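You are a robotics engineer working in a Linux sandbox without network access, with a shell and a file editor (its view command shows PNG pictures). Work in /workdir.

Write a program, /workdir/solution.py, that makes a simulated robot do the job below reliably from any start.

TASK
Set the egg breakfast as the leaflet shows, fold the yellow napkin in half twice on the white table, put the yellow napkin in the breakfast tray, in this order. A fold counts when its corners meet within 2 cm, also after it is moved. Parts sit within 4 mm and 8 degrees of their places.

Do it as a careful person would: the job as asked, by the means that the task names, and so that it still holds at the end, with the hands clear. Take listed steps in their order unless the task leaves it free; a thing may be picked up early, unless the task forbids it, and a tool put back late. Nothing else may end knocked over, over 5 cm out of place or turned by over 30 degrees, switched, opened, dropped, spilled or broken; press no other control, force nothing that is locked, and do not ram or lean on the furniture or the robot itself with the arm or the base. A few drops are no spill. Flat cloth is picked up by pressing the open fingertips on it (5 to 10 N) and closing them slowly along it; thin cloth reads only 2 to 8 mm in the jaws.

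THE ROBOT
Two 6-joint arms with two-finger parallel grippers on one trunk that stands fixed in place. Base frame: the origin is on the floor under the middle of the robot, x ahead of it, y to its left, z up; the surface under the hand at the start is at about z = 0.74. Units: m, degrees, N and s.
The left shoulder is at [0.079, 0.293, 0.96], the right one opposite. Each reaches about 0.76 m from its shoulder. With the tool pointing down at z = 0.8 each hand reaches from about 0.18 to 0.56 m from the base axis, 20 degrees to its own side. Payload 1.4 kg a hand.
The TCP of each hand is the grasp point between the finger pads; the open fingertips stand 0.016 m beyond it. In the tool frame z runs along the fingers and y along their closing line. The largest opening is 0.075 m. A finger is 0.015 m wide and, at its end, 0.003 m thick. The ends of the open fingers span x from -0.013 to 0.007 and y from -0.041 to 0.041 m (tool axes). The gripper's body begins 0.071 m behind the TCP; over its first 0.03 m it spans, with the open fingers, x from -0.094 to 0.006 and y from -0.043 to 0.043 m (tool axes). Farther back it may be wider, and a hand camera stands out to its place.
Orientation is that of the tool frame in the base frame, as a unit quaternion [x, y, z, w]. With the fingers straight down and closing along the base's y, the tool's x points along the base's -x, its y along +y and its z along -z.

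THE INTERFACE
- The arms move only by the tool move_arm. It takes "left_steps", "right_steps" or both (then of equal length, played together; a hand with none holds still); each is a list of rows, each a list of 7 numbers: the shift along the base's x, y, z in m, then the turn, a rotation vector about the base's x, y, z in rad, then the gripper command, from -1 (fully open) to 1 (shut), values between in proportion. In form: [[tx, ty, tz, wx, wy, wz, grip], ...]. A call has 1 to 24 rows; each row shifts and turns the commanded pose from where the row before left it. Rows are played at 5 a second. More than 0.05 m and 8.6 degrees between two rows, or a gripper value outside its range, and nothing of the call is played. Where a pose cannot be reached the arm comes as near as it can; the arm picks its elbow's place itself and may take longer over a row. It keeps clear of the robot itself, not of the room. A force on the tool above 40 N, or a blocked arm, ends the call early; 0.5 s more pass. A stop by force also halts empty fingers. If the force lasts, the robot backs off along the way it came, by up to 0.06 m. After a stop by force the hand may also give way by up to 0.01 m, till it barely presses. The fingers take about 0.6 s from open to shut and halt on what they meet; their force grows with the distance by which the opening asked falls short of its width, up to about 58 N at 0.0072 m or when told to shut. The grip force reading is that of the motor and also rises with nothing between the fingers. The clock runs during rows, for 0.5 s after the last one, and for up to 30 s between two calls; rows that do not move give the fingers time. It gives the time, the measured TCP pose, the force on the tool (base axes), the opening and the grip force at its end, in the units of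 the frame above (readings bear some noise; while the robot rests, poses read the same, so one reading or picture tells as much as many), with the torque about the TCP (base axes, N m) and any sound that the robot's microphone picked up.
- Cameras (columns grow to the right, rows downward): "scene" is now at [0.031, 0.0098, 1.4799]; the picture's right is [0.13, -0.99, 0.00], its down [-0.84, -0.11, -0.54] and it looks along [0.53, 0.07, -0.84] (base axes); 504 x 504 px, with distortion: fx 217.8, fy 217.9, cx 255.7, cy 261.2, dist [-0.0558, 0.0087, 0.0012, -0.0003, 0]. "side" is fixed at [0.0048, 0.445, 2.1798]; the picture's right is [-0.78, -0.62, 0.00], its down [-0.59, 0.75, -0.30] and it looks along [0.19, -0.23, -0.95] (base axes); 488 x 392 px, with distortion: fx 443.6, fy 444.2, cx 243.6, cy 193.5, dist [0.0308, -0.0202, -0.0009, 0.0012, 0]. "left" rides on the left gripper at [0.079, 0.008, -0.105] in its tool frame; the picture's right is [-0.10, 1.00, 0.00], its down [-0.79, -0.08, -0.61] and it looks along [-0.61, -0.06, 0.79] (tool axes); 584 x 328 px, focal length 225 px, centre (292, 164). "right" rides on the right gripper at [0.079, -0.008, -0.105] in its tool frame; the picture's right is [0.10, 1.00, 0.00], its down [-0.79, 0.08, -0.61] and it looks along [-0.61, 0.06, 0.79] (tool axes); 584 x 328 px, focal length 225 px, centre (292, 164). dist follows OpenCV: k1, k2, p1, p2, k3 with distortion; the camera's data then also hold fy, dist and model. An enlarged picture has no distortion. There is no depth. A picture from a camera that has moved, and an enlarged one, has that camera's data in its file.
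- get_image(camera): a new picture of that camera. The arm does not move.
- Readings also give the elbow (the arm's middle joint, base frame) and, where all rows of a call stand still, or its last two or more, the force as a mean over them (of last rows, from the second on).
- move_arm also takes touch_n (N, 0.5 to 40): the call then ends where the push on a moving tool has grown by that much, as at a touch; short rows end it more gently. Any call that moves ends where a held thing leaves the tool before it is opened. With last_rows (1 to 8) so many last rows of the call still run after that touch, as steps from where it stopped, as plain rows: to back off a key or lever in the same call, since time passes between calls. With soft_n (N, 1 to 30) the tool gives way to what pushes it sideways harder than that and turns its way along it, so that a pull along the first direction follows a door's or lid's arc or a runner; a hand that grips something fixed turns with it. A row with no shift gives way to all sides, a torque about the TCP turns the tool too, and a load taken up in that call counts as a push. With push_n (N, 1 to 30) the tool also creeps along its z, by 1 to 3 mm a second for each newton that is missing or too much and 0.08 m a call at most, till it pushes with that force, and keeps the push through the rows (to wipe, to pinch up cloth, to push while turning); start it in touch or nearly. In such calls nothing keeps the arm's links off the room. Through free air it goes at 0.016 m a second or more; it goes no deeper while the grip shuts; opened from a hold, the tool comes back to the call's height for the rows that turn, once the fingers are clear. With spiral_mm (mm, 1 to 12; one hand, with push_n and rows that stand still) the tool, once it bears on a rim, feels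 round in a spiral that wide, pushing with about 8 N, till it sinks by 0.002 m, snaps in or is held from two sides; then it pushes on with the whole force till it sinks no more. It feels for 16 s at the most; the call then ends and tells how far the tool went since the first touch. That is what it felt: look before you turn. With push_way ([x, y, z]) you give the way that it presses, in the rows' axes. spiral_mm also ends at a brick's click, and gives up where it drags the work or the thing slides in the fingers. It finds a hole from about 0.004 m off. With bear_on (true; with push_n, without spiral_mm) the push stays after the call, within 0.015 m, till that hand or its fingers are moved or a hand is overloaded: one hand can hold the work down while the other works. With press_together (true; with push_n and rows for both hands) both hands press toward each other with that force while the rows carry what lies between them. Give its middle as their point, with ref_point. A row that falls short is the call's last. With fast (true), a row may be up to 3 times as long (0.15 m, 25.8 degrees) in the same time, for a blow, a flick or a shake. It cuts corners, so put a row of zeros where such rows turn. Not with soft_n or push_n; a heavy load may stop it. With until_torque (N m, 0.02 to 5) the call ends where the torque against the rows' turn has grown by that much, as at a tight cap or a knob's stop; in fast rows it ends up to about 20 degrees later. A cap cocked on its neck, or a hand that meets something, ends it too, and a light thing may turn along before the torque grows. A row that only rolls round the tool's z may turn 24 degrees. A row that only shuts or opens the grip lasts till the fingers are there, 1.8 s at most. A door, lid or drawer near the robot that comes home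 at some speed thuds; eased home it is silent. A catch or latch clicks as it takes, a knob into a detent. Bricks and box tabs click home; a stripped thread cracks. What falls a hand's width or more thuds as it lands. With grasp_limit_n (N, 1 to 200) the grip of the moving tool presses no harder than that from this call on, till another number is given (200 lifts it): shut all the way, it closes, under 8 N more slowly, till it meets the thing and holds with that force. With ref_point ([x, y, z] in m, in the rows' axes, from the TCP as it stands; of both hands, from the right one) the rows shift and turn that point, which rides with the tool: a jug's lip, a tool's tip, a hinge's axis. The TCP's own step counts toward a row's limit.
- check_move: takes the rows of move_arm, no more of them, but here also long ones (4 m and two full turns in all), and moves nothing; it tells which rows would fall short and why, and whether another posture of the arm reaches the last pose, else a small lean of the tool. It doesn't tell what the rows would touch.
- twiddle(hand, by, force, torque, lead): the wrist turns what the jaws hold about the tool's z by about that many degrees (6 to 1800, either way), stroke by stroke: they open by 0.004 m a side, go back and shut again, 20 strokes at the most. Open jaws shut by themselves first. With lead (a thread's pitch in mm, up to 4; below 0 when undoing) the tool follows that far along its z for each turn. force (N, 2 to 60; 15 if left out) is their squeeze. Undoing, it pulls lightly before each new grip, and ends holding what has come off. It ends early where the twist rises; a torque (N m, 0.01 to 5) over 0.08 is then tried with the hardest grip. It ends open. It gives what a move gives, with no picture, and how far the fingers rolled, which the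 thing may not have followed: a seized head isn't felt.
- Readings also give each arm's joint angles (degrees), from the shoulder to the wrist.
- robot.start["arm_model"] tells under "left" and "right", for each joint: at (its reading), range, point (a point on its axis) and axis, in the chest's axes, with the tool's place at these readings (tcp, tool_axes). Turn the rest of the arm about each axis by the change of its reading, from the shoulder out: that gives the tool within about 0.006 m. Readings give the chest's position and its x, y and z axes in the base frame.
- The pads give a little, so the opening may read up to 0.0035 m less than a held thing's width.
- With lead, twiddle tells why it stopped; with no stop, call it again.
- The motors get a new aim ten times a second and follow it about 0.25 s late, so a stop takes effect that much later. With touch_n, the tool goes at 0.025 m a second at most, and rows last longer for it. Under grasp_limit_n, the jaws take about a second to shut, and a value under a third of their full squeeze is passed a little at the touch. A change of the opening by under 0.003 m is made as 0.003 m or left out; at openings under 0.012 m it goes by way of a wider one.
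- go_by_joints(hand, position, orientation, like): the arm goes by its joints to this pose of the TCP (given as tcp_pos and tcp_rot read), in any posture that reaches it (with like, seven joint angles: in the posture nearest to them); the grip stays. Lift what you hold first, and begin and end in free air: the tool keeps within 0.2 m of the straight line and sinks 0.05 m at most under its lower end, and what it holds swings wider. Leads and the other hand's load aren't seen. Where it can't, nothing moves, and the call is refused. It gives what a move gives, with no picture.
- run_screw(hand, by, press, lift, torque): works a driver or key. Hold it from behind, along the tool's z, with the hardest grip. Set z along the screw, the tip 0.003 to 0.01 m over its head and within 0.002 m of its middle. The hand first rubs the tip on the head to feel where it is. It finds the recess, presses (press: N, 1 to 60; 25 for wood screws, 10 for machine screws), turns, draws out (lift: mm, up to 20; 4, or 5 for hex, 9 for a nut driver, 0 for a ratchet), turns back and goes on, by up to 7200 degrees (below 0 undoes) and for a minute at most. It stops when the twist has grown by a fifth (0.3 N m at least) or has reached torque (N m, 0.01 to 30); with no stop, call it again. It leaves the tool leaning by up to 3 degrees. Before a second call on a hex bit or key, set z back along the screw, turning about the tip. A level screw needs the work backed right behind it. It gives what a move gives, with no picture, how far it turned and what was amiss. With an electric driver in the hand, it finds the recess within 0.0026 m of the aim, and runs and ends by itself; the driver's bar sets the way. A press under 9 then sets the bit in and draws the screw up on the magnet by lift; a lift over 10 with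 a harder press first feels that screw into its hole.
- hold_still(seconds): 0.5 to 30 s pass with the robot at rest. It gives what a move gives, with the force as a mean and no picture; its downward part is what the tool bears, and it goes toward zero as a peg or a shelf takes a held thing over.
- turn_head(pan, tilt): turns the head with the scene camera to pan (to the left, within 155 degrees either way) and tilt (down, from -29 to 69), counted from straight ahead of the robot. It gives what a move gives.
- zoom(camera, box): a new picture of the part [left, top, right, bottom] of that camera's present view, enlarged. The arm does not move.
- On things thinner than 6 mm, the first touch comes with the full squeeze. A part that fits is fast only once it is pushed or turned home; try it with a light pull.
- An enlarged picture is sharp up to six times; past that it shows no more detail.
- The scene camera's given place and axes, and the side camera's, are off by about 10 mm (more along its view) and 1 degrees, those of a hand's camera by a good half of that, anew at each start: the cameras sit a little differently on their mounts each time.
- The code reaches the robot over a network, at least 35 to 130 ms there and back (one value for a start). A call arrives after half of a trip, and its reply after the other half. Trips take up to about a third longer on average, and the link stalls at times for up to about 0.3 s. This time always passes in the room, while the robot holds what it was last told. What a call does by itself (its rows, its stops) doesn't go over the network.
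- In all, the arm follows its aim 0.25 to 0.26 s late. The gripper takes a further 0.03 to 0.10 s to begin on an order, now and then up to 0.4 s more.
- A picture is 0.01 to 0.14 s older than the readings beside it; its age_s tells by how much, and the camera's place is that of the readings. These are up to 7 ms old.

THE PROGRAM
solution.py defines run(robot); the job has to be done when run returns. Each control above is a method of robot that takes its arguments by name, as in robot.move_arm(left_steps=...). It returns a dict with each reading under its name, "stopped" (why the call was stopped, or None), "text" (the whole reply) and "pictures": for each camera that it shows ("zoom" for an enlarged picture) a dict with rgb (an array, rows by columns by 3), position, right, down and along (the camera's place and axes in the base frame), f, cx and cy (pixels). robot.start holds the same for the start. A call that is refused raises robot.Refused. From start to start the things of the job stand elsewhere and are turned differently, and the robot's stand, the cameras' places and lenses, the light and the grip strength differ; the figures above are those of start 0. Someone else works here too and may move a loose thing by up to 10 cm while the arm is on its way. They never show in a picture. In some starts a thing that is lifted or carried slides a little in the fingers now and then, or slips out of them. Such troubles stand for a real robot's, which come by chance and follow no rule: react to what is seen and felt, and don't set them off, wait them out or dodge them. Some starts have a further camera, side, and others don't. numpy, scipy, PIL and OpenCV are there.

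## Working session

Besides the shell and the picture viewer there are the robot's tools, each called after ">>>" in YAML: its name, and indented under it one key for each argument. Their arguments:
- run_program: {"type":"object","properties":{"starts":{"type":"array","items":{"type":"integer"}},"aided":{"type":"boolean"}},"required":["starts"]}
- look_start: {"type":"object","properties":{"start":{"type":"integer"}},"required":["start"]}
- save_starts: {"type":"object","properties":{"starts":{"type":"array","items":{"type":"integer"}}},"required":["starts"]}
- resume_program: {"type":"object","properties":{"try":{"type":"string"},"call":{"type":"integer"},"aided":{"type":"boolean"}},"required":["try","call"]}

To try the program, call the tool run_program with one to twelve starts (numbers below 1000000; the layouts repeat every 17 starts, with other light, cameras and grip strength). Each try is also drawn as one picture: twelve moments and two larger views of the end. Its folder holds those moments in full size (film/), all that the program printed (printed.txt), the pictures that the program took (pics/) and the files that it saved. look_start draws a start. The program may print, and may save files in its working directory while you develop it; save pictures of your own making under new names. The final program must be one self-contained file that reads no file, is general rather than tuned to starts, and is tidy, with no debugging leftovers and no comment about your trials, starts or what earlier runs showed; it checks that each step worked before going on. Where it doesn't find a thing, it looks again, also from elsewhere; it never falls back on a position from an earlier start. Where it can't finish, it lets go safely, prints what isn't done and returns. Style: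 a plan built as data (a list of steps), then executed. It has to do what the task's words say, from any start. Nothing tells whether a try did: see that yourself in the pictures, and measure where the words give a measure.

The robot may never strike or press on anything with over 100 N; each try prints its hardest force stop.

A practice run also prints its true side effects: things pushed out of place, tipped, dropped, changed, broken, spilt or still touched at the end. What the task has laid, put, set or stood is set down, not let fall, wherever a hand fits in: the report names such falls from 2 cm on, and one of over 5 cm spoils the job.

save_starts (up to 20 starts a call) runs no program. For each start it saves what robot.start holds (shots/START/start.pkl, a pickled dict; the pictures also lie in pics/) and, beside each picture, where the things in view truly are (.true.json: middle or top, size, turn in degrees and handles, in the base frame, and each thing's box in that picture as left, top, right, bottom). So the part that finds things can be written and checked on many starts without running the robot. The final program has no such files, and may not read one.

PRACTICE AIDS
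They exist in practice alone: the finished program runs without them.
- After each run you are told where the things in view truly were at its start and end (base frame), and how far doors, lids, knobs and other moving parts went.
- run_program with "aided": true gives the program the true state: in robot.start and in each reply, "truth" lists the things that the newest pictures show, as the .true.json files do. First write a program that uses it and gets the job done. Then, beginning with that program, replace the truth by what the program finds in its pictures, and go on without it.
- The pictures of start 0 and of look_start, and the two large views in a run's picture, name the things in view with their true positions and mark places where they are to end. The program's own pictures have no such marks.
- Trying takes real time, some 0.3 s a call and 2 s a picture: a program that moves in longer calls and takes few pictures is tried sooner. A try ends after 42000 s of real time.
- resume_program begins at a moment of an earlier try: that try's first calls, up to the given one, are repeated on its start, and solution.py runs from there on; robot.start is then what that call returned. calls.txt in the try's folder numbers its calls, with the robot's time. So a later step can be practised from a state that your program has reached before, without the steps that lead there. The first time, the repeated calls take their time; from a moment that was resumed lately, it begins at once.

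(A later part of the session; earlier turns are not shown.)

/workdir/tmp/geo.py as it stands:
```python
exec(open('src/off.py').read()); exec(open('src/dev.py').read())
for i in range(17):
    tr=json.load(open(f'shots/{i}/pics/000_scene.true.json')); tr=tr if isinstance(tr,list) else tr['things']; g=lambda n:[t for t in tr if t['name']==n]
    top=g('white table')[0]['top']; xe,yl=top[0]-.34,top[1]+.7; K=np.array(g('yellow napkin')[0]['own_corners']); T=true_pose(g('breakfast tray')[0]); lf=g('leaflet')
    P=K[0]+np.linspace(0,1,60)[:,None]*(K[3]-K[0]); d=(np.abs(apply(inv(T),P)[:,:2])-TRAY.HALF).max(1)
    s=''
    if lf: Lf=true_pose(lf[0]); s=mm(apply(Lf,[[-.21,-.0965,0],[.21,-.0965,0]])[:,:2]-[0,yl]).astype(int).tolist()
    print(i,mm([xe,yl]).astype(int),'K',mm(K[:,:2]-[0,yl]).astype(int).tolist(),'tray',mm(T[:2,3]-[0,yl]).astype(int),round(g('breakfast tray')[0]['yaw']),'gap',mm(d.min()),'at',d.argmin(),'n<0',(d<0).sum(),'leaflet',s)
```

```bash
cd /workdir; cat src/x_fold.py src/x_f2.py src/e19.py
```

```text
def feel(b,arm,spot,normal,level_):
    joints=b.JOINTS[arm.side]; base=slice(joints.start+9,joints.start+12); b.P[base,base]+=np.outer(normal,normal)*(4*MM)**2
    height=lambda e:apply(arm.true(arm.q,e),spot)@normal; e=b.x[joints]; H=np.zeros(len(b.x)); H[joints]=[(height(e+s)-height(e))/1e-5 for s in 1e-5*np.eye(15)]
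    miss=level_-height(e); sd=np.sqrt(H@b.P@H-(4*MM)**2); gain=b.P@H/(H@b.P@H+(.5*MM)**2); b.x+=gain*miss; b.P-=np.outer(gain,H@b.P)
    for a in b.body.arms: a.errors=b.x[b.JOINTS[a.side]].copy()
    return miss,sd
def tip_corners(gap): return np.array([[x,s*(gap/2+y),z] for x,z in ((6*MM,16*MM),(-5*MM,16*MM),(-13*MM,8*MM)) for y in (0,3*MM) for s in (-1,1)])
def lead(T,gap,normal):
    P=tip_corners(gap)
    if normal[2]==0: P=P[apply(T,P)[:,2]<apply(T,END)[2]]
    return P[(apply(T,P)@normal).argmin()]
def against(T,gap,normal,level_): return shifted(T,(level_-apply(T,lead(T,gap,normal))@normal)*normal)
def touch(c,a,T,normal,level_,force=5):
    body=c.body; T=against(T,a.opening,normal,level_)
    for depth in (1,9,17):
        goal=shifted(T,-depth*MM*normal); aims=[a.aim_at(P) for P in a.line(goal,.035)]
        for k in (.33,.66,1,1,1)[3*(depth>1):]: a.push=-k*force*normal; aims.append(a.aim_at(goal))
        body.play({a:aims}); held=(apply(a.pose,END)-apply(a.true(a.goal+a.give(a.goal),a.errors),END))@normal
        if held>4.5*MM or FAKE: break
    else: raise Trouble('no touch')
    miss,sd=(0,0) if FAKE else feel(c.belief,a,lead(a.pose,a.opening,normal),normal,level_)
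    body.robot.say('touched',normal,'depth',depth,'held',mm(held),'miss',mm(miss),'sd',mm(sd),a.force,a.why)
def slide2(c,a,path,A,B,level_,force):
    d=np.r_[0,np.cumsum(np.linalg.norm(np.diff(path,axis=0),axis=1))]; u=eased(d[-1],.06); pts=np.array([np.interp(u*d[-1],d,k) for k in path.T]).T; aims=[]; last=path[0]
    for p,s in zip(pts,u):
        a.push=-force*Z+.25*force*unit(flatv(p-last)); last=p; aims.append(a.aim_at(against(put(p,blend(A,B,s)[:3,:3],END),0,Z,level_)))
    c.body.play({a:aims+aims[-1:]*2})
def lift_off(c,a,R,height=.055):
    a.push=np.zeros(3); p=apply(a.pose,END); top=solve(c,a,p+height*Z,R,(15,15,15))
    c.body.move({a:[put(p+z*height*Z,blend(pose(rotation=R),top,z*z)[:3,:3],END) for z in (.02,.08,.2,.45,.8,1)]},free=False)
def haul2(c,a,path,thick,wish=None,give=(25,15,60),force=7,miss=None):
    body=c.body; path=np.c_[path[:,:2],np.full(len(path),TABLE+thick)]; n=len(path)-1; out=unit(flatv(path[-1]-a.base))
    also=[lambda T:(shifted(T,.06*Z+.012*out),4*MM)]; wish=pointing(heading(path[n//2]-a.base)) if wish is None else wish
    A=solve(c,a,path[0],wish,give,also=also,room=12*MM)
    B=solve(c,a,path[-1],A[:3,:3],(15,15,15),also=also,room=12*MM); why=a.why
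    A=solve(c,a,path[0],B[:3,:3],(15,15,15),also=also,room=12*MM); a.why+=why
    c.travel({a:shifted(A,.06*Z)},{a:0.}); low=shifted(A,.022*Z); body.move({a:a.line(low,.07)},rest=1); body.settle({a:low},1.5*MM,2)
    touch(c,a,A,Z,TABLE+thick); p0=apply(a.pose,END); path=path+flatv(p0-path[0]); way=unit(path[-1]-path[-2])
    if miss: path[-1]-=min(.010,norm(path[-1]-path[-2]))*way
    slide2(c,a,path,A,B,TABLE+thick,force); end=path[-1]; got=[mm((apply(a.pose,END)-end))]
    for _ in range(2 if miss and not FAKE else 0):
        eyes(c,[a],0); by=np.clip(miss(),-.02,.03)*Y; got.append(mm(by[1]))
        if abs(by[1])<2.5*MM or end[1]+by[1]>c.left-.006: break
        slide2(c,a,np.array([end,end+by]),B,B,TABLE+thick,force); end=end+by
    body.robot.say('dragged',mm((path[-1]-path[0])[:2]),'err',got,st(a)); lift_off(c,a,B[:3,:3])
def moved_by(Q,p,q):
    centre=Q.mean(0); path=p+np.linspace(0,1,12)[:,None]*(q-p); w=trail(centre,.135,path)[-1]
    return apply(pose(q,rot(w*Z))@pose(-p),Q)
def to_edge(c,a,spot,corner,thick,overhang=.031,x=None):
    """draws the cloth leftwards by a fingertip until corner() overhangs"""
    by=(c.left+overhang-corner()[1])*Y+(0 if x is None else x*X)
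    haul2(c,a,np.array([spot,spot+by]),thick,flat(-48,32),(15,25,10),4.5,lambda:c.left+overhang-corner()[1])
def side_grip(c,a,x,h=-47):
    body=c.body; wide=.06; tip=np.array([x,c.left+.009,TABLE+.006]); out=np.array([-.03,.05,0])
    T=solve(c,a,tip,flat(h,27),(15,25,10),also=[lambda T,z=z:(jaw(shifted(T,z*Z+out),wide),wide) for z in (-.033,.03)]); why=a.why
    K=lambda o,z:jaw(put(tip*[1,1,0]+o*out+(TABLE+z*MM)*Z,T[:3,:3],END),wide)
    c.travel({a:K(1,35)},{a:wide}); body.move(along({a:[a.target,K(1,-24),K(.4,-24)]},.08),rest=1); body.settle({a:K(.4,-24)},2*MM,1); eyes(c,[a],0)
    a.why=why; touch(c,a,K(0,-24),Y,c.left,3); a.push=np.zeros(3)
    for clear in (5,10):
        U=against(K(0,-24),wide,Y,c.left+clear*MM); up=shifted(U,.030*Z)
        body.move({a:[U,U]+a.line(up,.05,start=U)},rest=1,free=False); err=a.pose[:3,3]-up[:3,3]
        if err[2]>-5*MM: break
        body.robot.say('stuck',mm(err))
    else: raise Trouble('stuck')
    eyes(c,[a],0); T=jaw(shifted(up,.002*Z),-wide); shut_on(c,a,T,5); body.robot.say('side grip',why,'err',mm(err),st(a)); eyes(c,[a],0)
    return .3*MM<a.gap<14*MM
def back_out(c,a,by,opening=.05):
    T=a.target; c.body.grip(a,opening,2); follow(c,{a:[solve(c,a,apply(T,END)+b,T[:3,:3],(15,15,15),opening) for b in by]},.06)
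def glide(c,keys,speed,label=None,rest=0,give=(15,20,25),opening=4*MM):
    """keys: a list of {arm:(point,wish)}"""
    last={a:a.target for a in keys[0]}; out={a:[] for a in last}
    for k in keys:
        for a,(P,R) in k.items():
            last[a]=solve(c,a,P,R,give,opening,start=last[a],other={b:last[b] for b in last if b is not a}); out[a].append(last[a])
    follow(c,out,speed,label,rest)
def straddle(c,a,P,h,pitch,depth,wide=.07):
    body=c.body; R=flat(h,pitch,0); axis=R[:,2]
    T=solve(c,a,P+depth*axis,R,(10,10,8),wide,also=[lambda T:(shifted(T,-.05*T[:3,2]),wide)]); why=a.why; S=shifted(T,-.05*T[:3,2])
    if norm(a.target[:3,3]-S[:3,3])<.15: body.move({a:a.line(S,.09)},{a:[wide]},rest=1)
    else: c.travel({a:S},{a:wide})
    body.settle({a:S},1.5*MM,2); eyes(c,[a],0); c.shots('before straddle')
    body.move({a:a.line(T,.05)},rest=1,free=False); eyes(c,[a],0); shut_on(c,a,T,1) if 0 else body.play({a:[a.aim]*6},{a:[.05,.03,.015,0,0,0]})
    body.robot.say('straddled',why,st(a)); eyes(c,[a],0)
    return .3*MM<a.gap<14*MM
def laid_flat(a,K):
    G=apply(a.pose,END); return flatv(G)+norm(K-G)*unit(flatv(K-G))
def release(c,a,wide=.018,back=.034,up=.008):
    T=a.target; c.body.move({a:[jaw(T,o) for o in (wide/2,wide,wide)]},{a:[wide]},free=False); out=-unit(flatv(T[:3,2])); G=apply(jaw(T,wide),END)
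    glide(c,[{a:(G+by,T[:3,:3])} for by in (back*out+up*Z,(back+.008)*out+.06*Z)],.05,'let go',give=(15,15,15),opening=wide)
def hfold3(c,now,O,width,length,tension,roll):
    L,R=arms=c.body.arms; robot=c.body.robot; tail=(L.tail+R.tail)/2; half={a:width/2-a.inset+tension/2 for a in arms}; hang=length-tail; h=length/2
    robot.say('holds',[(mm(a.inset),mm(a.tail)) for a in arms]); P0={a:apply(a.target,END) for a in arms}; R0={a:a.target for a in arms}
    rest={L:flat(-48,27),R:rot(-roll*DEG*X)@flat(3,42)}; O=np.r_[O[:2],TABLE]
    def key(s,z,flip,by={}):
        return {a:(O+s*X+z*Z+a.sign*half[a]*Y+(a.tail-tail)*(rot(flip*DEG*Y)@X)+by.get(a,0),rot(.45*flip*DEG*Y)@rest[a]) for a in arms}
    top=key(.02,hang+.02,80); mix=lambda m,n:{a:(P0[a]+[m,m,n]*(top[a][0]-P0[a]),blend(R0[a],pose(rotation=top[a][1]),m)[:3,:3]) for a in arms}
    glide(c,[mix(.1,.2),mix(.35,.5),mix(.7,.8),top],.11,'hung',rest=3); c.shots('hung')
    if min(a.gap for a in arms)<.3*MM: raise Trouble('lost')
    glide(c,[key(.012,hang+.002,80),key(.065,hang-.035,90),key(.13,hang-.1,90),key(h+.03,h-tail+.008,90)],.08,'laid half'); c.shots('laid half'); eyes(c,arms,0)
    K=now(); lower={L:K[1],R:K[0]}; by={a:np.clip(flatv(lower[a]-O-a.sign*width/2*Y),-.06,.06)*(not FAKE) for a in arms}; mean=(by[L]+by[R])/2
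    for a in arms: by[a][1]=mean[1]
    glide(c,[key(tail+.1,.115,55,by),key(tail+.05,.065,25,by),key(tail+.02,.036,5,by)],.07,'came back',rest=1); c.shots('came back'); eyes(c,arms,0)
    K=now(); more={a:np.clip(flatv(K[i])-laid_flat(a,K[j]),-.04,.04)*(not FAKE) for a,i,j in ((L,1,2),(R,0,3))}; robot.say('by',[mm(v[:2]) for v in (*by.values(),*more.values())])
    by={a:by[a]+more[a]+(.02*X if not FAKE else 0) for a in arms}
    glide(c,[key(tail,.018,0,by),key(tail,.009,0,by)],.04,'placed',rest=1); c.shots('placed'); eyes(c,arms,0)
    release(c,R); c.shots('R gone'); release(c,L); c.shots('L gone'); c.park(R)
def fold_over(c,a,now,flip,zs=1.):
    robot=c.body.robot; K=now(); G=apply(a.pose,END); A,B=K[[1,2]].mean(0),K[[0,3]].mean(0); e=unit(flatv(A-B)); f=np.cross(e,Z); turn=rot(heading(f)*Z)
    alongside,bite=(G-A)@f,np.hypot((A-G)@e,(A-G)[2]) if not FAKE else .022; bite=min(bite,.03); E=flatv(B+alongside*f+bite*e)+TABLE*Z; G=flatv(G)+TABLE*Z
    robot.say('fold over: along',mm(alongside),'bite',mm(bite),'yaw',round(heading(f)/DEG)); h0=heading(a.target[:3,2])/DEG
    key=lambda u,z,s,by=0:{a:(G+u*(E-G)+z*Z+by,rot((36+s*(flip-36))*DEG*f)@flat(-45,0))}
    glide(c,[key(.03,.04,.1),key(.2,.115*zs,.35),key(.5,.155*zs,.65)],.09,'top'); c.shots('top')
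    glide(c,[key(.8,.12*zs,.9),key(.92,.07,1),key(.95,.042,1)],.08,'over',rest=1); c.shots('over'); eyes(c,[a],0)
    K=now(); U=K[[1,2]].mean(0); D=U-apply(a.pose,END); flat_=flatv(apply(a.pose,END))+(D@f)*f-np.hypot(D@e,D[2])*e
    by=np.clip(flatv(K[[0,3]].mean(0))-flat_,-.04,.04)*(not FAKE); robot.say('by',mm(by[:2]))
    glide(c,[key(.95,.024,1,by),key(.95,.013,1,by)],.04,'placed',rest=1); c.shots('placed'); eyes(c,[a],0)
    release(c,a,.02,.03,.014)
def carry2(c,a,size,bite,off):
    """off: how far the grip lies ahead of the spine's middle"""
    robot=c.body.robot; tray=c.belief.tray; bed=apply(tray,TRAY.BED); f=tray[:3,1]*np.sign(tray[0,1]); e=np.cross(Z,f); G=apply(a.target,END); long=size-bite; O=bed-size/2*e+(off+np.clip(.36-bed[0],0,.008))*f
    key=lambda s,z,flip:{a:(O+s*e+z*Z,rot(flip*DEG*f)@rot(heading(f)*Z)@flat(-45,0))}
    up=lambda s,z,flip:{a:(G-s*Y+z*Z,rot(flip*DEG*X)@flat(-45,0))}
    glide(c,[up(.005,.04,45),up(.04,.13,65),up(.07,long+.05,75)],.09,'lifted',rest=1); c.shots('lifted'); eyes(c,[a],0)
    if a.gap<.3*MM: raise Trouble('lost')
    s=-.005
    while a.margin(put(O+s*e+(long+.04)*Z,flat(heading(O+s*e-a.base)/DEG,22),END))<5*DEG and s<.05: s+=.005
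    robot.say('reach',mm(s))
    glide(c,[key(s,long+.04,70)],.12,'over bed',rest=3); c.shots('over bed')
    glide(c,[key(s,long+.006,70),key(max(s+.02,.045),long-.022,70),key(.1,long-.075,65),key(long-.012,.035,52),key(long,.012,48)],.06,'laid',rest=1); c.shots('laid'); eyes(c,[a],0)
    release(c,a,.03,.028,.03); c.park(a); c.shots('IN TRAY'); robot.say('bed',mm(apply(inv(tray),corners(robot))-TRAY.BED).round().tolist())
def haul3(c,a,path,thick,wish=None,give=(25,15,60),force=7):
    body=c.body; path=np.c_[path[:,:2],np.full(len(path),TABLE+thick)]; n=len(path)-1; out=unit(flatv(path[-1]-a.base))
    also=[lambda T:(shifted(T,.06*Z+.012*out),4*MM)]; wish=pointing(heading(path[n//2]-a.base)) if wish is None else wish
    A=solve(c,a,path[0],wish,give,also=also,room=12*MM)
    B=solve(c,a,path[-1],A[:3,:3],(15,15,15),also=also,room=12*MM); why=a.why
    A=solve(c,a,path[0],B[:3,:3],(15,15,15),also=also,room=12*MM); a.why+=why
    c.travel({a:shifted(A,.07*Z)},{a:0.}); low=shifted(A,.024*Z); body.move({a:a.line(low,.07)},rest=1); body.settle({a:low},1.5*MM,2)
    touch(c,a,A,Z,TABLE+thick); p0=apply(a.pose,END); path=path+flatv(p0-path[0]); way=unit(path[-1]-path[-2]); end=path[-1].copy(); path[-1]+=2*MM*way
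    slide2(c,a,path,A,B,TABLE+thick,force)
    body.robot.say('dragged',mm((end-path[0])[:2]),'err',mm(apply(a.pose,END)-end),st(a)); lift_off(c,a,B[:3,:3])
def grip_keys(c,a,x,h,wide):
    tip=np.array([x,c.left+.009,TABLE+.006]); out=np.array([-.03,.05,0])
    T=solve(c,a,tip,flat(h,27),(15,25,10),also=[lambda T,z=z:(jaw(shifted(T,z*Z+out),wide),wide) for z in (-.046,.03)])
    return lambda o,z:jaw(put(tip*[1,1,0]+o*out+(TABLE+z*MM)*Z,T[:3,:3],END),wide)
def present(c,a,spot,point,thick,overhang,ahead,h=-47,tol=.004,pitch=32,gain=1.):
    """draws the cloth leftwards until point() overhangs; ends hovering beside it"""
    for k in range(3):
        by=c.left+overhang-point()[1]
        if abs(by)>tol*(k>0 or by<0)+.002*(k==0): p=spot(); by/=gain; haul3(c,a,np.array([p,p+by*Y]),thick,flat(-48,pitch),(15,25,10),4.5); c.moved(p,p+by*Y)
        elif k: break
        K=grip_keys(c,a,point()[0]+ahead,h,.07); c.travel({a:K(1,35)},{a:.07}); c.shots('at edge'); eyes(c,[a],0)
def side_grip2(c,a,x,first,h=-47):
    body=c.body; wide=.07; K=grip_keys(c,a,x,h,wide); why=a.why; low=-24 if first else -40
    body.move(along({a:[a.target,K(1,20),K(1,low),K(.4,low)]},.08),rest=1); body.settle({a:K(.4,low)},2*MM,1); eyes(c,[a],0)
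    if first: a.why=why; touch(c,a,K(0,low),Y,c.left,3); a.push=np.zeros(3)
    for clear in (6,11):
        U=against(K(0,low),wide,Y,c.left+clear*MM); up=shifted(U,(6-low)*MM*Z)
        body.move({a:([U,U] if first or clear>6 else a.line(U,.05)+[U])+a.line(up,.05,start=U)},rest=1,free=False); err=a.pose[:3,3]-up[:3,3]
        if err[2]>-14*MM: break
        body.robot.say('stuck',mm(err))
    else: raise Trouble('stuck')
    eyes(c,[a],0); T=jaw(shifted(up,.002*Z),-wide); shut_on(c,a,T,6); body.robot.say('side grip',why,'err',mm(err),st(a)); c.shots('gripped'); eyes(c,[a],0)
    return .3*MM<a.gap<14*MM
def glide2(c,keys,speed,label=None,rest=0,opening=4*MM):
    """keys: a list of {arm:(point,wish,give)}"""
    last={a:a.target for a in keys[0]}; out={a:[] for a in last}; whys=[]
    for k in keys:
        for a,(P,R,give) in k.items():
            last[a]=solve(c,a,P,R,give,opening,start=last[a],other={b:last[b] for b in last if b is not a}); out[a].append(last[a])
            if a.side=='right' or len(k)==1: whys.append(a.why[a.why.index('x'):-1])
    follow(c,out,speed,label,rest); c.body.robot.say('      keys',whys)
def edge_frame(u): f=unit(np.cross(u,Z)); return np.c_[f,u,np.cross(f,u)]
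def hfold4(c,now,O,width,length,tension,apex,way,nu):
    L,R=arms=c.body.arms; robot=c.body.robot; tail=(L.tail+R.tail)/2; half={a:width/2-a.inset+tension/2 for a in arms}; hang=length-tail; h=length/2; f=level(way*DEG); n=np.cross(Z,f); W=rot(way*DEG*Z)
    P0={a:apply(a.target,END) for a in arms}; L0=L.target; O=np.r_[O[:2],TABLE]; u0=unit(P0[L]-P0[R]); span=half[L]+half[R]; soft={L:(15,20,25),R:(45,6,20)}
    robot.say('holds',[(mm(a.inset),mm(a.tail)) for a in arms],'span',mm(span),mm(norm(P0[L]-P0[R])),'nu',round(np.arcsin(u0@R.target[:3,2])/DEG))
    def key(s,z,flip,flipR,by={}):
        return {a:(O+s*f+z*Z+a.sign*half[a]*n+(a.tail-tail)*(rot(flip*DEG*n)@f)+by.get(a,0),W@(rot(.45*flip*DEG*Y)@flat(-48,27) if a is L else rot(flipR*DEG*Y)@flat(nu,0)),soft[a]) for a in arms}
    top=key(.0,hang+.02,80,25); M0=(P0[L]+P0[R])/2; M1=(top[L][0]+top[R][0])/2; turn=np.cross(u0,n); turn=unit(turn)*np.arccos(u0@n)
    def mix(m,k):
        u=rot(m*turn)@u0; M=M0+[m,m,k]*(M1-M0); d=(norm(P0[L]-P0[R])*(1-m)+span*m-.006)/2
        return {L:(M+d*u,blend(L0,pose(rotation=top[L][1]),m)[:3,:3],soft[L]),R:(M-d*u,edge_frame(u)@rot((90-65*m)*DEG*Y)@flat(nu,0),soft[R])}
    glide2(c,[mix(.12,.16),mix(.35,.42),mix(.6,.68),mix(.82,.88),top],.11,'hung',rest=3); c.shots('hung'); eyes(c,arms,0)
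    if min(a.gap for a in arms)<.3*MM: raise Trouble('lost')
    glide2(c,[key(.0,hang,80,25),key(.055,hang-.037,90,25),key(.125,hang-.1,90,20),key(h+.022,apex,90,15)],.08,'laid half'); c.shots('laid half'); eyes(c,arms,0)
    def aim():
        K=now(); lower={L:K[1],R:K[0]}; by={a:np.clip(flatv(lower[a]-O-a.sign*width/2*n),-.06,.06)*(not FAKE) for a in arms}; mean=(by[L]+by[R])/2
        return {a:by[a]+((mean-by[a])@n)*n for a in arms}
    by=aim(); glide2(c,[key(tail+.135,apex-.008,80,15,by),key(tail+.078,.115,55,20,by),key(tail+.038,.07,30,28,by)],.07,'came back',rest=1); c.shots('came back'); eyes(c,arms,0)
    K=now(); robot.say('by',[mm(v[:2]) for v in by.values()],[mm(v[:2]) for v in aim().values()],'tails',[mm(laid_flat(a,K[j])-flatv(apply(a.pose,END)))[:2] for a,j in ((L,2),(R,3))]); by=aim()
    glide2(c,[key(tail+.017,.04,10,36,by),key(tail+.004,.02,0,40,by),key(tail,.009,0,40,by)],.05,'placed',rest=1); c.shots('placed'); eyes(c,arms,0)
    release(c,R); c.shots('R gone'); release(c,L); c.shots('L gone'); c.park(R)
def fold_over2(c,a,now,flip,apex,K,G):
    """K, G: the corners before the grip and the grip point then"""
    robot=c.body.robot; A,B=K[[1,2]].mean(0),K[[0,3]].mean(0); e=unit(flatv(A-B)); f=np.cross(e,Z); G=flatv(G)+TABLE*Z
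    alongside,bite=(G-A)@f,np.hypot((A-G)@e,(A-G)[2]); target=lambda:flatv(now()[[0,3]].mean(0)+alongside*f+bite*e)+TABLE*Z; E=target(); S=norm(G-B); ua=.5+(apex-(S-.168))/norm(E-G)
    robot.say('fold over: along',mm(alongside),'bite',mm(bite),'yaw',round(heading(f)/DEG),'S',mm(S),'ua',round(ua,2))
    key=lambda u,z,s,by=0:{a:(G+u*(E-G)+z*Z+by,rot((36+s*(flip-36))*DEG*f)@flat(-45,0),(15,20,25))}
    glide2(c,[key(.03,.04,.1),key(.22,.115,.3),key(ua,apex,.55)],.09,'top'); c.shots('top')
    glide2(c,[key(.77,.125,.8),key(.885,.075,.95)],.08,'over',rest=1); c.shots('over'); eyes(c,[a],0)
    by=target()-E; glide2(c,[key(.955,.042,1,by)],.06,'nearly',rest=1); c.shots('nearly'); eyes(c,[a],0); by2=target()-E; robot.say('by',mm(by[:2]),mm(by2[:2])); by=by2
    glide2(c,[key(.99,.024,1,by),key(1,.013,1,by)],.04,'placed',rest=1); c.shots('placed'); eyes(c,[a],0)
    T=a.target; c.body.move({a:[T]*3},{a:[.014]},free=False); P=apply(T,END); out=unit(-e-.35*f)
    glide(c,[{a:(P+b,T[:3,:3])} for b in (.004*Z+.01*out,.004*Z+.036*out,.045*out+.06*Z)],.05,'let go',give=(15,15,15),opening=.014)
def pat(c,a,S,way,thick):
    P=flatv(S)+(TABLE+thick)*Z; up=-.03*way+.035*Z
    T=solve(c,a,P-.012*way,flat(-48,48),(15,25,10),also=[lambda T:(shifted(T,up+.04*Z),4*MM)],room=12*MM); T=against(T,0,Z,TABLE+thick)
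    c.travel({a:shifted(T,up+.03*Z)},{a:0.}); c.body.move(along({a:[a.target,shifted(T,up),shifted(T,.008*Z-.002*way)]},.06),rest=1,free=False)
    aims=[]
    for k in (0,.5,1,1,1): a.push=-4*k*Z; aims.append(a.aim_at(T))
    c.body.play({a:aims}); lift_off(c,a,T[:3,:3])
def carry3(c,a,d0,bite,size,pitch,over):
    """d0: the direction from the held corner to the opposite one"""
    robot=c.body.robot; tray=c.belief.tray; bed=apply(tray,TRAY.BED); T0=a.target; G=apply(T0,END); nu=wrap(heading(T0[:3,2])-heading(d0))/DEG; long=size*2**.5-bite
    h=min((wrap(heading(tray[:3,0])+(45+90*k)*DEG) for k in range(4)),key=lambda h:abs(h+45*DEG)); d=level(h); far=bed+size*.707*d; soft=(40,12,15)
    turned=lambda d,p:rot(heading(d)*Z)@rot(p*DEG*Y)@flat(nu,0); key=lambda s,z,p:{a:(far-s*d+z*Z,turned(d,p),soft)}; up=lambda s,z,p:{a:(G+s*d0+z*Z,turned(d0,p),soft)}
    robot.say('carry: nu',round(nu),'bite',mm(bite),'way',round(h/DEG))
    glide2(c,[up(.005,.04,32),up(.04,.125,42),up(.1,long+.005,pitch),up(.12,long+.05,pitch)],.09,'lifted',rest=2); c.shots('lifted'); eyes(c,[a],0)
    if a.gap<.3*MM: raise Trouble('lost')
    s=.012-over
    while a.margin(put(far-s*d+(long+.03)*Z,flat(heading(far-s*d-a.base)/DEG,12),END))<6*DEG and s<.07: s+=.005
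    robot.say('reach',mm(s))
    glide2(c,[{a:((G+.12*d0+far-s*d)/2*[1,1,0]+(TABLE+long+.055)*Z,turned(d+d0,pitch),soft)},key(s,long+.03,pitch)],.12,'over bed',rest=3); c.shots('over bed')
    glide2(c,[key(s,long-.005,pitch),key(max(s+.025,.05-over),long-.035,pitch),key(.115-over,long-.095,pitch)],.06,'half laid'); c.shots('half laid')
    glide2(c,[key(long-.045-over/2,.07,45),key(long-.012,.034,45),key(long,.018,45)],.06,'laid',rest=1); c.shots('laid'); eyes(c,[a],0)
    T=a.target; c.body.move({a:[jaw(T,o) for o in (.004,.008,.008)]},{a:[.018]},free=False); P=apply(jaw(T,.008),END)
    glide(c,[{a:(P+b,T[:3,:3])} for b in (-.012*d+.006*Z,-.03*d+.016*Z,-.04*d+.07*Z)],.05,'let go',give=(15,15,15),opening=.018)
    c.park(a); c.belief.look(None,apply(tray,box(-.16,.16,-.2,.2,0,.02))); c.shots('IN TRAY'); robot.say('bed',mm(apply(inv(tray),corners(robot))-TRAY.BED).round().tolist(),'tray',robot.truth['breakfast tray'][0]['centre'])
def free_napkin(c,K,by):
    L,R=c.body.arms; body=c.body; tray=c.belief.tray; out=tray[:3,0]*np.sign(tray[1,0]); f=np.cross(out,Z); P=tray[:3,3]+(TRAY.HALF[0]-TRAY.WALL/2)*out-.05*f+.011*Z
    T=solve(c,R,P,pointing(heading(f),20*DEG),(6,40,4),.04,also=[lambda T:(shifted(T,.06*Z),.04)],room=2*MM); why=R.why
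    c.travel({R:shifted(T,.06*Z)},{R:.04}); low=shifted(T,.025*Z); body.move({R:R.line(low,.07)},rest=1); body.settle({R:low},1*MM,2); eyes(c,[R],0)
    body.move({R:R.line(T,.05)},rest=1); body.grip(R,0,4); body.grip(R,0,2); body.robot.say('rim',why,st(R)); eyes(c,[R],0)
    R.push=2*Z; body.move({R:R.line(shifted(T,.014*Z),.04)},rest=2,free=False); body.robot.say('raised',st(R)); c.shots('raised'); body.robot.say(body.robot.truth['breakfast tray'][0])
    p=K.mean(0)+.06*Y+.03*X; haul3(c,L,np.array([p,p+by*Y]),2*MM); c.moved(p,p+by*Y); c.shots('freed')
    R.push=np.zeros(3); body.move({R:R.line(T,.04)},rest=1,free=False); body.grip(R,.04,3); body.move({R:R.line(shifted(T,.06*Z),.07)},free=False); c.park(R); c.shots('lowered'); body.robot.say(body.robot.truth['breakfast tray'][0])
@recorded
def run(robot):
    n=[1,3,4,5,6,9,10,13,14,16,0,2,7,8,11,12,15].index(layout(robot))
    off=np.array([(.17,.13,.25),(.15,.11,.27)][n%2]); s0,pitch=[(.04,36),(.05,36),(.045,36)][n%3]; tension=[-.005,.001][n//2%2]; apex=[.160,.172][n//4%2]; flip=[145,135][n//3%2]; apex2=[.170,.182][n%2]; hp=[45,60,30][n//2%3]
    robot.say('variant',off,s0,pitch,tension,apex,flip,apex2,hp); c=prepare(robot); leaflet(c); L,R=c.body.arms; fake=[corners(robot)]; now=lambda:fake[0] if FAKE else corners(robot); T1=2*MM
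    robot.data=[]; look=c.belief.look
    def keep(*k):
        p=look(*k)
        if p: robot.data.append(dict(call=len(robot.log)-1,camera=p.pose,arms=[a.pose for a in (L,R)],gaps=[a.gap for a in (L,R)],K=corners(robot),x=c.belief.x.copy()))
        return p
    c.belief.look=keep
    def moved(p,q): fake[0]=moved_by(fake[0],p,q) if norm(fake[0][0]-fake[0][2])>.4 else fake[0]+q-p
    c.moved=moved
    def axes(K): return unit(flatv(K[2]-K[3]+K[1]-K[0])),unit(flatv(K[1]-K[2]+K[0]-K[3]))
    K=now(); width,length=norm(K[2]-K[3]),norm(K[1]-K[2]); e,f=axes(K); xs=.345 if c.left<.38 else .325
    gap=(np.abs(apply(inv(c.belief.tray),K[0]+np.linspace(0,1,30)[:,None]*(K[3]-K[0]))[:,:2])-TRAY.HALF).max(1).min()
    if gap<1*MM:
        free_napkin(c,K,.022-gap); c.belief.put_tray(true_pose(robot.truth['breakfast tray'][0]),1*MM,.3*DEG); K=now(); e,f=axes(K)
    def spot(): K=now(); e,f=axes(K); return K[2]+.06*f-.052*e
    p=spot(); N=moved_by(K,p,p+(c.left+.031-K[2,1])*Y)
    if N[2,0]<xs-.006 or N[3,0]<.31 or abs(heading(axes(N)[1])+3*DEG)>7*DEG:
        Q=np.c_[K[[2,3,0,1],:2],np.full(4,TABLE)]; spots=[Q[0]-s*e+t*f for s in np.arange(.035,width-.03,.025) for t in np.arange(.035,length-.03,.025)]
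        J,path,w,b=plan2(c,Q,np.array([max(xs,min(K[2,0],.36)),c.left-.012,TABLE]),wrap(4*DEG-heading(f)),spots); robot.say('plan',f'J{J:.1f} turn {w/DEG:.0f} bulge {b}',mm(path[0]-Q[0]),mm(path[-1]-path[0]))
        haul3(c,L,path,T1); fake[0]=apply(pose(path[-1],rot(w*Z))@pose(-path[0]),K); c.shots('brought'); K=now()
    for attempt in range(2):
        present(c,L,spot,lambda:now()[2],T1,.030,.021,gain=1.12); K=now()
        if attempt==0:
            T=solve(c,R,flatv(K[3])+[.035,.04,TABLE+T1],flat(40,pitch+10,0),(10,10,8),also=[lambda T:(shifted(T,.05*Z),4*MM)])
            c.travel({R:shifted(T,.05*Z)},{R:0.}); low=shifted(T,.028*Z); c.body.move({R:R.line(low,.07)},rest=1); c.body.settle({R:low},1.5*MM,2); touch(c,R,T,Z,TABLE+T1,3.5); lift_off(c,R,T[:3,:3],.07); K=now()
        if side_grip2(c,L,K[2,0]+.021,True): break
        back_out(c,L,[.03*Y+.01*Z,.04*Y+.07*Z])
    else: return
    K=now(); G=apply(L.pose,END); e,f=axes(K); d=norm(K[2]-G); D=unit(flatv(K[2]-G))*d; L.inset,L.tail=D@e,-D@f; robot.say('L holds',mm(K[2]-G))
    goal=np.r_[K[3,:2],TABLE]+unit(off)*(width-L.inset)
    glide(c,[{L:(G+[s,s,h]*(goal-G),flat(-48,27+28*h))} for s,h in ((.06,.25),(.4,.7),(1,1))],.09,'sail',rest=2); c.shots('sail')
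    way=heading(off)/DEG+3
    for s in (s0,s0+.018):
        K3=now()[3]; rise=unit(off); P=K3+np.array([.010,.036,.038])*(K3[2]<TABLE+.012)*.045/.055+rise*(s-.045*(K3[2]<TABLE+.012))
        if straddle(c,R,P,way,pitch,.022): break
        back_out(c,R,[-.05*R.target[:3,2]],.07)
    else: return
    K3=now()[3]; D=(K3-apply(R.pose,END))@R.pose[:3,:3]; robot.say('R holds (tool)',mm(D)); c.shots('both'); R.tail=.02; R.inset=np.sqrt(max(norm(D)**2-.02**2,.02**2)) if not FAKE else s
    nu=np.arcsin(unit(apply(L.target,END)-apply(R.target,END))@R.target[:3,2])/DEG+4
    O=np.array([.36,c.left-.2]); hfold4(c,now,O,width,length,tension,apex,4 if c.left>.44 else 0,nu); c.shots('FOLD 1')
    fake[0]=np.r_[O,TABLE]+np.array([[0,-.175,0],[0,.175,0],[0,.175,0],[0,-.175,0]]); K=now()
    if max(norm(K[1]-K[2]),norm(K[0]-K[3]))>.06: c.park(L); c.shots('end'); return
    def strip(): K=now(); e=unit(flatv(K[1]+K[2]-K[0]-K[3])); return K,e,np.cross(e,Z)
    def spot(): K,e,f=strip(); return K[[1,2]].mean(0)+.07*f-.05*e
    def point(): K,e,f=strip(); A=K[[1,2]].mean(0); return A+.05*f+.6*abs((K[1]-K[2])@e)/2*e
    for attempt in range(2):
        present(c,L,spot,point,2*T1,.029,0); K=now()
        if side_grip2(c,L,point()[0],False): break
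        back_out(c,L,[.03*Y+.01*Z,.04*Y+.07*Z])
    else: return
    K,e,f=strip(); fold_over2(c,L,now,flip,apex2,K,apply(L.pose,END)); c.shots('gone'); fake[0]=K[[0,0,0,0]]; K=now(); S=K.mean(0); d=unit(e+f)
    if max(norm(k-S) for k in K)>.05: c.park(L); c.shots('end'); return
    pat(c,L,S,-d,4*T1); c.park(L); c.shots('FOLD 2'); K=now(); S=flatv(K.mean(0))+TABLE*Z; size=.17
    Q=np.array([S,S+size*f,S+size*(e+f),S+size*e]); J,path,w,b=plan2(c,Q,np.array([xs+.02,c.left-.005,TABLE]),wrap(-55*DEG-heading(d)),[S+.045*d]); robot.say('plan',f'J{J:.1f} turn {w/DEG:.0f} bulge {b}',mm(path[-1]-path[0]))
    haul3(c,L,path,4*T1,flat(-48,48),(15,25,10),5); fake[0]=apply(pose(path[-1],rot(w*Z))@pose(-path[0]),K); c.park(L); c.shots('turned'); d=rot(w*Z)@d
    def point(): K=now(); return K.mean(0)+.6*(K[:,1].max()-K[:,1].mean())*Y
    for attempt in range(2):
        present(c,L,lambda:now().mean(0)+.062*d,point,4*T1,.033,0,pitch=40); d=rot(-8*DEG*Z)@d; S=now().mean(0)
        if side_grip2(c,L,S[0]+.022*d[0]/-d[1],False): break
        back_out(c,L,[.03*Y+.01*Z,.04*Y+.07*Z])
    else: return
    carry3(c,L,d,norm(now().mean(0)-apply(L.pose,END)),size,hp,[0,.015][n%2])
```

```bash
cd /workdir; cut -c1-420 runs/022_start17/log.txt | head -30; echo; cut -c1-420 runs/022_start19/log.txt | head -30; cat tmp/lab.py
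```

```text
[0 t=0 r=0] variant [0.17 0.13 0.25] 0.05 36 0.001 0.16 135 0.17 30
[21 t=47 r=165] !! move_arm right hand out of reach, approached as far as the arm can: row 1 (row 1: the arm would meet the other arm; short by 0.018 m and 2.0 degrees)
[22 t=48 r=168] !! move_arm right hand out of reach, approached as far as the arm can: row 1 (row 1: the arm would meet the other arm; short by 0.029 m and 1.0 degrees)
[23 t=49 r=171] !! move_arm right hand out of reach, approached as far as the arm can: row 1 (row 1: the arm would meet the other arm; short by 0.022 m and 1.0 degrees)
[25 t=50 r=175] !! move_arm right hand out of reach, approached as far as the arm can: row 1 (row 1: the arm would meet the other arm; short by 0.027 m and 1.0 degrees)
[27 t=52 r=184] rim [r h108 p56 x[-34, 30, -4] m18 g175 c10 a31 J40] z87.8 F1.2 g0.0
[29 t=54 r=192] raised z118.7 F1.1 g0.0
[30 t=54 r=194]     raised [[619, 116, 0], [619, 469, 0], [259, 466, 0], [259, 116, 0]]  0.758
[30 t=54 r=194] {'name': 'breakfast tray', 'centre': [0.46, -0.02, 0.751], 'size': [0.24, 0.344, 0.022], 'yaw': -96.0, 'tilt': 0, 'foot_top_z': [0.74, 0.762]}
[35 t=66 r=279] touched [0. 0. 1.] depth 1 held 15.9 miss -2.5 sd 2.8 [5.6 1.5 9.6] [l h0 p90 x[0, 0, 0] m39 g198 c89 a199 J0][l h0 p90 x[0, 0, 0] m39 g198 c89 a221 J0]
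[36 t=68 r=308] dragged [ 0.  22.6] err [-0.7  0.1  0.3] z18.3 F6.7 g0.0
[38 t=70 r=335]     freed [[586, 124, 0], [622, 467, 0], [263, 463, 0], [270, 133, 0]]  0.758
[41 t=75 r=351] !! move_arm right hand out of reach, approached as far as the arm can: row 4 (row 4: the arm can't take that pose from this posture; short by 0.014 m and 0.0 degrees)
[43 t=82 r=374] !! move_arm right hand out of reach, approached as far as the arm can: row 13 (row 13: joint 4 at its end (1 is at the shoulder); short by 0.011 m and 1.0 degrees)
[44 t=82 r=376]     lowered [[586, 124, 0], [622, 467, 0], [263, 463, 0], [270, 133, 0]]  0.758
[44 t=82 r=376] {'name': 'breakfast tray', 'centre': [0.464, -0.016, 0.751], 'size': [0.24, 0.344, 0.022], 'yaw': -98.0, 'tilt': 0, 'foot_top_z': [0.74, 0.762]}
[44 t=82 r=376] plan J0.7 turn 1 bulge 0 [ 229.2 -136.6    0. ] [66.9 43.5  0. ]
[47 t=90 r=422] touched [0. 0. 1.] depth 1 held 14.2 miss 0.1 sd 0.5 [-3.3  1.7  7.8] [l h24 p81 x[0, 0, 0] m50 g203 c88 a480 J0][l h24 p81 x[-3, -8, 1] m27 g269 c88 a480 J0]
[48 t=93 r=461] dragged [66.9 43.5] err [-5.6 -6.2  1.6] z19.6 F9.1 g0.0
[50 t=94 r=490]     brought [[636, 153, 0], [677, 499, 0], [319, 488, 0], [316, 179, 0]]  0.766
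[55 t=106 r=545] touched [0. 0. 1.] depth 1 held 19.4 miss 1.0 sd 1.5 [-0.6 -2.6  7.3] [l h-48 p32 x[0, 0, 0] m28 g57 c12 a480 J0][l h-48 p32 x[0, 0, 0] m29 g85 c48 a480 J0]
[56 t=108 r=581] dragged [ 0.  46.4] err [-1.3 -3.3  3.4] z13.8 F6.3 g0.0
[59 t=114 r=625]     at edge [[599, 169, 0], [676, 475, 0], [324, 510, 0], [328, 177, 0]]  0.762
[63 t=122 r=682] touched [0. 0. 1.] depth 1 held 21.2 miss -0.2 sd 0.6 [-1.9 -1.5  8.9] [l h-48 p32 x[0, 0, 0] m29 g69 c25 a480 J0][l h-48 p32 x[0, 0, 0] m29 g86 c47 a480 J0]
[64 t=124 r=711] dragged [ 0.  26.8] err [-0.9  1.6  3.1] z13.6 F5.9 g0.0
[67 t=129 r=746]     at edge [[575, 172, 0], [674, 491, 0], [324, 536, -2], [295, 218, 0]]  0.76
[71 t=136 r=794] touched [0. 0. 1.] depth 1 held 22.0 miss -0.3 sd 0.6 [-2.9 -3.8  8.1] [l h-48 p32 x[0, 0, 0] m29 g80 c43 a480 J0][l h-48 p32 x[0, 0, 0] m30 g82 c47 a480 J0]
[72 t=138 r=812] dragged [0.  3.6] err [-0.7  3.5  3. ] z13.5 F7.7 g0.0
[75 t=143 r=843]     at edge [[570, 175, 0], [675, 492, 0], [326, 544, -6], [291, 226, 0]]  0.76
[82 t=158 r=936] touched [0. 0. 1.] depth 1 held 34.7 miss -6.3 sd 3.6 [0.9 2.2 7.8] [r h40 p46 x[0, 0, 0] m36 g29 c38 a113 J0]

[0 t=0 r=0] variant [0.15 0.11 0.27] 0.045 36 0.001 0.16 135 0.182 30
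[25 t=53 r=196] rim [r h117 p55 x[-32, 33, 10] m14 g226 c8 a21 J50] z44.3 F7.8 g9.9
[27 t=55 r=217] !! move_arm stopped in row 5 (right hand): the held thing left the tool; the commanded pose is now the measured one
[27 t=55 r=217] raised z51.7 F-1.2 g0.0
[28 t=55 r=218]     raised [[692, -49, 0], [696, 306, 0], [336, 305, 0], [333, -44, 0]]  0.759
[28 t=55 r=218] {'name': 'breakfast tray', 'centre': [0.519, -0.152, 0.751], 'size': [0.24, 0.344, 0.022], 'yaw': -84.0, 'tilt': 0, 'foot_top_z': [0.74, 0.762]}
[33 t=66 r=282] touched [0. 0. 1.] depth 1 held 18.8 miss 0.1 sd 2.2 [-3.7  1.8  6. ] [l h-0 p81 x[0, 0, 0] m26 g263 c87 a150 J0][l h-0 p81 x[0, 0, 0] m33 g263 c87 a199 J0]
[34 t=68 r=314] dragged [ 0.  49.7] err [ 1.5 -8.9  1. ] z18.9 F5.3 g0.0
[36 t=70 r=335]     freed [[672, -21, 0], [706, 300, 0], [349, 331, 0], [347, 5, 0]]  0.772
[41 t=81 r=397]     lowered [[673, -18, 0], [707, 300, 0], [350, 334, 0], [345, 4, 0]]  0.771
[41 t=81 r=397] {'name': 'breakfast tray', 'centre': [0.507, -0.138, 0.751], 'size': [0.24, 0.344, 0.022], 'yaw': -80.0, 'tilt': 0, 'foot_top_z': [0.74, 0.762]}
[41 t=81 r=398] plan J2.1 turn 5 bulge 0 [ 226.1 -153.9    0. ] [14.8 38.4  0. ]
[45 t=90 r=452] touched [0. 0. 1.] depth 1 held 21.6 miss 0.6 sd 0.6 [-1.1  0.2  8.1] [l h-22 p72 x[0, 0, 0] m32 g273 c82 a480 J0][l h-22 p72 x[0, -2, 0] m27 g287 c82 a480 J0]
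[46 t=92 r=479] dragged [14.8 38.4] err [-0.7 -7.4  1.2] z18.7 F8.5 g0.0
[48 t=94 r=509]     brought [[663, -7, 0], [721, 308, 0], [368, 358, 0], [361, 28, 0]]  0.769
[51 t=104 r=561] touched [0. 0. 1.] depth 1 held 15.7 miss 3.6 sd 2.4 [-0.7 -0.6  5.6] [l h-48 p32 x[0, 0, 0] m33 g96 c20 a480 J0][l h-48 p32 x[0, 0, 0] m32 g96 c44 a480 J0]
[52 t=106 r=594] dragged [ 0.  28.6] err [0.7 1.6 2.5] z13.0 F6.1 g0.0
[55 t=111 r=639]     at edge [[663, -7, 0], [718, 276, 0], [381, 377, 22], [355, 52, 0]]  0.771
[61 t=121 r=704] touched [0. 0. 1.] depth 1 held 19.7 miss 0.2 sd 0.5 [-1.6 -1.   7. ] [l h-48 p32 x[0, 0, 0] m33 g106 c30 a480 J0][l h-48 p32 x[0, 0, 0] m32 g106 c40 a480 J0]
[62 t=122 r=728] dragged [ 0.  11.6] err [ 0.3 -0.2  2.1] z12.6 F6.7 g0.0
[65 t=127 r=763]     at edge [[663, -7, 0], [721, 276, 0], [386, 381, 21], [355, 59, 0]]  0.773
[71 t=137 r=829] touched [0. 0. 1.] depth 1 held 20.2 miss 0.0 sd 0.5 [-1.3 -1.9  9.1] [l h-48 p32 x[0, 0, 0] m33 g110 c33 a480 J0][l h-48 p32 x[0, 0, 0] m32 g110 c40 a480 J0]
[72 t=138 r=848] dragged [0. 8.] err [-0.   1.2  2.5] z12.9 F5.8 g0.0
[75 t=143 r=887]     at edge [[663, -7, 0], [722, 275, 0], [387, 380, 19], [356, 64, 0]]  0.772
[81 t=157 r=961] touched [0. 0. 1.] depth 1 held 31.2 miss -8.8 sd 2.9 [-3.5 -2.9 10. ] [r h40 p46 x[0, 0, 0] m58 g94 c28 a257 J0]
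[85 t=165 r=1005] touched [0. 1. 0.] depth 1 held 17.7 miss -5.9 sd 3.7 [-1.8  4.  -2.6] [l h-47 p27 x[0, 0, 0] m25 g77 c64 a258 J0]
[88 t=170 r=1061] side grip [l h-47 p27 x[0, 0, 0] m25 g77 c64 a258 J0] err [-1.8  0.5  1.2] z17.6 F3.1 g1.4
[89 t=170 r=1064]     gripped [[663, -7, 0], [723, 275, 0], [387, 380, 19], [358, 70, 0]]  0.772
[90 t=170 r=1066] L holds [-22.4   9.7   8.8]
[91 t=176 r=1151] sail m26 g79 [('z297.2 F-3.3 g1.4', [-3, -2, 2], '[l h-48 p55 x[0, 0, 0] m26 g287 c246 a88 J0]')]
# python3 tmp/lab.py RUN scale cols "label1,label2" starts...   scene zooms by label (label:n = n-th such); label+L / label+R = next hand picture
import sys,re,pickle,glob,cv2,numpy as np
run,scale,cols,labels=sys.argv[1],float(sys.argv[2]),int(sys.argv[3]),sys.argv[4].split(','); ims=[]
for s in sys.argv[5:]:
    d=f'runs/{run}_start{s}'; log=pickle.load(open(d+'/log.pkl','rb')); files=sorted(glob.glob(d+'/pics/*.png')); nums=sorted({int(f.split('/')[-1].split('_')[0]) for f in files})
    ks=[k for k,l in enumerate(log) if l[2].get('pictures')]; num=dict(zip(ks,nums)) if len(ks)==len(nums) else dict(zip(ks[::-1],nums[::-1]))
    lines=open(d+'/log.txt').read().split('\n')
    for lab in labels:
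        m=re.match(r'([^:+<]+)(?::(\d+))?(?:([+<])([LR])(\d*))?$',lab); name,n,way,hand,skip=m.groups(); n=int(n or 0); skip=int(skip or 0)
        hit=[int(l[1:].split()[0]) for l in lines if re.search(r'\] +'+re.escape(name)+r' \[\[',l)] or [int(l[1:].split()[0]) for l in lines if '] '+name in l]
        im=None
        if len(hit)>n:
            k=hit[n]; cam='zoom'
            if hand:
                cam=dict(L='left',R='right')[hand]; c=[j for j in ks if cam in log[j][2]['pictures'] and (j>k if way=='+' else j<=k)]; c=c if way=='+' else c[::-1]; k=c[skip] if len(c)>skip else None
            if k in num:
                im=cv2.imread(f'{d}/pics/{num[k]:03d}_{cam}.png')
        if im is None: im=np.zeros((8,8,3),np.uint8)
        else:
            if hand: im=im[:,40:544]
            im=cv2.resize(im,None,fx=scale,fy=scale,interpolation=cv2.INTER_AREA if scale<=1 else cv2.INTER_CUBIC); cv2.putText(im,f'{s} {lab} {num[k]}',(2,12),0,.45,(0,0,255),1)
        ims.append(im)
rows=[ims[i:i+cols] for i in range(0,len(ims),cols)]; w=max(i.shape[1] for i in ims); M=[]
for r in rows:
    R=np.zeros((max(i.shape[0] for i in r),cols*w,3),np.uint8)
    for k,i in enumerate(r): R[:i.shape[0],k*w:k*w+i.shape[1]]=i
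    M.append(R)
cv2.imwrite('tmp/m.png',np.vstack(M))
```

```bash
cd /workdir; python3 tmp/lab.py 022 0.8 4 "raised,freed,lowered,brought" 17 19; ls shots/0 shots/0/pics; python3 tmp/geo.py 2>/dev/null | head -30
```

```text
shots/0:
pics
start.pkl

shots/0/pics:
000_left.json
000_left.png
000_left.true.json
000_right.json
000_right.png
000_right.true.json
000_scene.json
000_scene.png
000_scene.true.json
000_side.json
000_side.png
000_side.true.json
0 [256 510] K [[619, -394], [619, -41], [259, -44], [259, -394]] tray [ 460 -530] -96 gap -0.7 at 51 n<0 3 leaflet 
1 [256 510] K [[623, -367], [624, -14], [264, -17], [263, -366]] tray [ 444 -538] -95 gap 35.6 at 59 n<0 0 leaflet 
2 [306 360] K [[693, -409], [696, -55], [336, -56], [333, -405]] tray [ 522 -515] -84 gap -27.5 at 7 n<0 45 leaflet 
3 [306 460] K [[669, -351], [657, 3], [298, -13], [309, -362]] tray [ 502 -543] -82 gap 46.9 at 0 n<0 0 leaflet 
4 [206 460] K [[607, -356], [567, -4], [210, -48], [249, -396]] tray [ 393 -523] -92 gap 1.9 at 59 n<0 0 leaflet 
5 [256 410] K [[612, -394], [632, -41], [273, -24], [252, -372]] tray [ 479 -525] -90 gap 11.0 at 0 n<0 0 leaflet 
6 [256 360] K [[633, -349], [608, 3], [250, -26], [274, -374]] tray [ 467 -522] -89 gap 31.3 at 59 n<0 0 leaflet 
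7 [256 410] K [[630, -372], [651, -19], [292, -2], [271, -350]] tray [ 455 -529] -85 gap 21.2 at 0 n<0 0 leaflet 
8 [256 510] K [[667, -353], [651, 1], [292, -19], [307, -368]] tray [ 491 -538] -93 gap 40.1 at 59 n<0 0 leaflet 
9 [306 410] K [[695, -381], [720, -28], [361, -7], [336, -355]] tray [ 526 -533] -92 gap 37.8 at 0 n<0 0 leaflet 
10 [306 310] K [[702, -363], [703, -10], [343, -12], [342, -362]] tray [ 525 -527] -93 gap 35.2 at 59 n<0 0 leaflet 
11 [206 460] K [[582, -366], [562, -13], [203, -38], [223, -386]] tray [ 406 -517] -89 gap 14.2 at 59 n<0 0 leaflet 
12 [256 410] K [[632, -366], [607, -13], [249, -42], [273, -391]] tray [ 461 -523] -94 gap 2.0 at 55 n<0 0 leaflet 
13 [206 410] K [[600, -387], [601, -34], [240, -37], [240, -386]] tray [ 410 -518] 92 gap 5.0 at 3 n<0 0 leaflet [[675, -198], [609, -613]]
14 [256 460] K [[650, -387], [651, -34], [290, -37], [290, -386]] tray [ 477 -531] 92 gap 17.9 at 0 n<0 0 leaflet 
15 [206 410] K [[581, -370], [593, -17], [234, -8], [221, -357]] tray [ 404 -547] -93 gap 60.2 at 59 n<0 0 leaflet 
16 [256 310] K [[623, -399], [678, -50], [321, 2], [267, -343]] tray [ 495 -552] -92 gap 37.4 at 0 n<0 0 leaflet 
```

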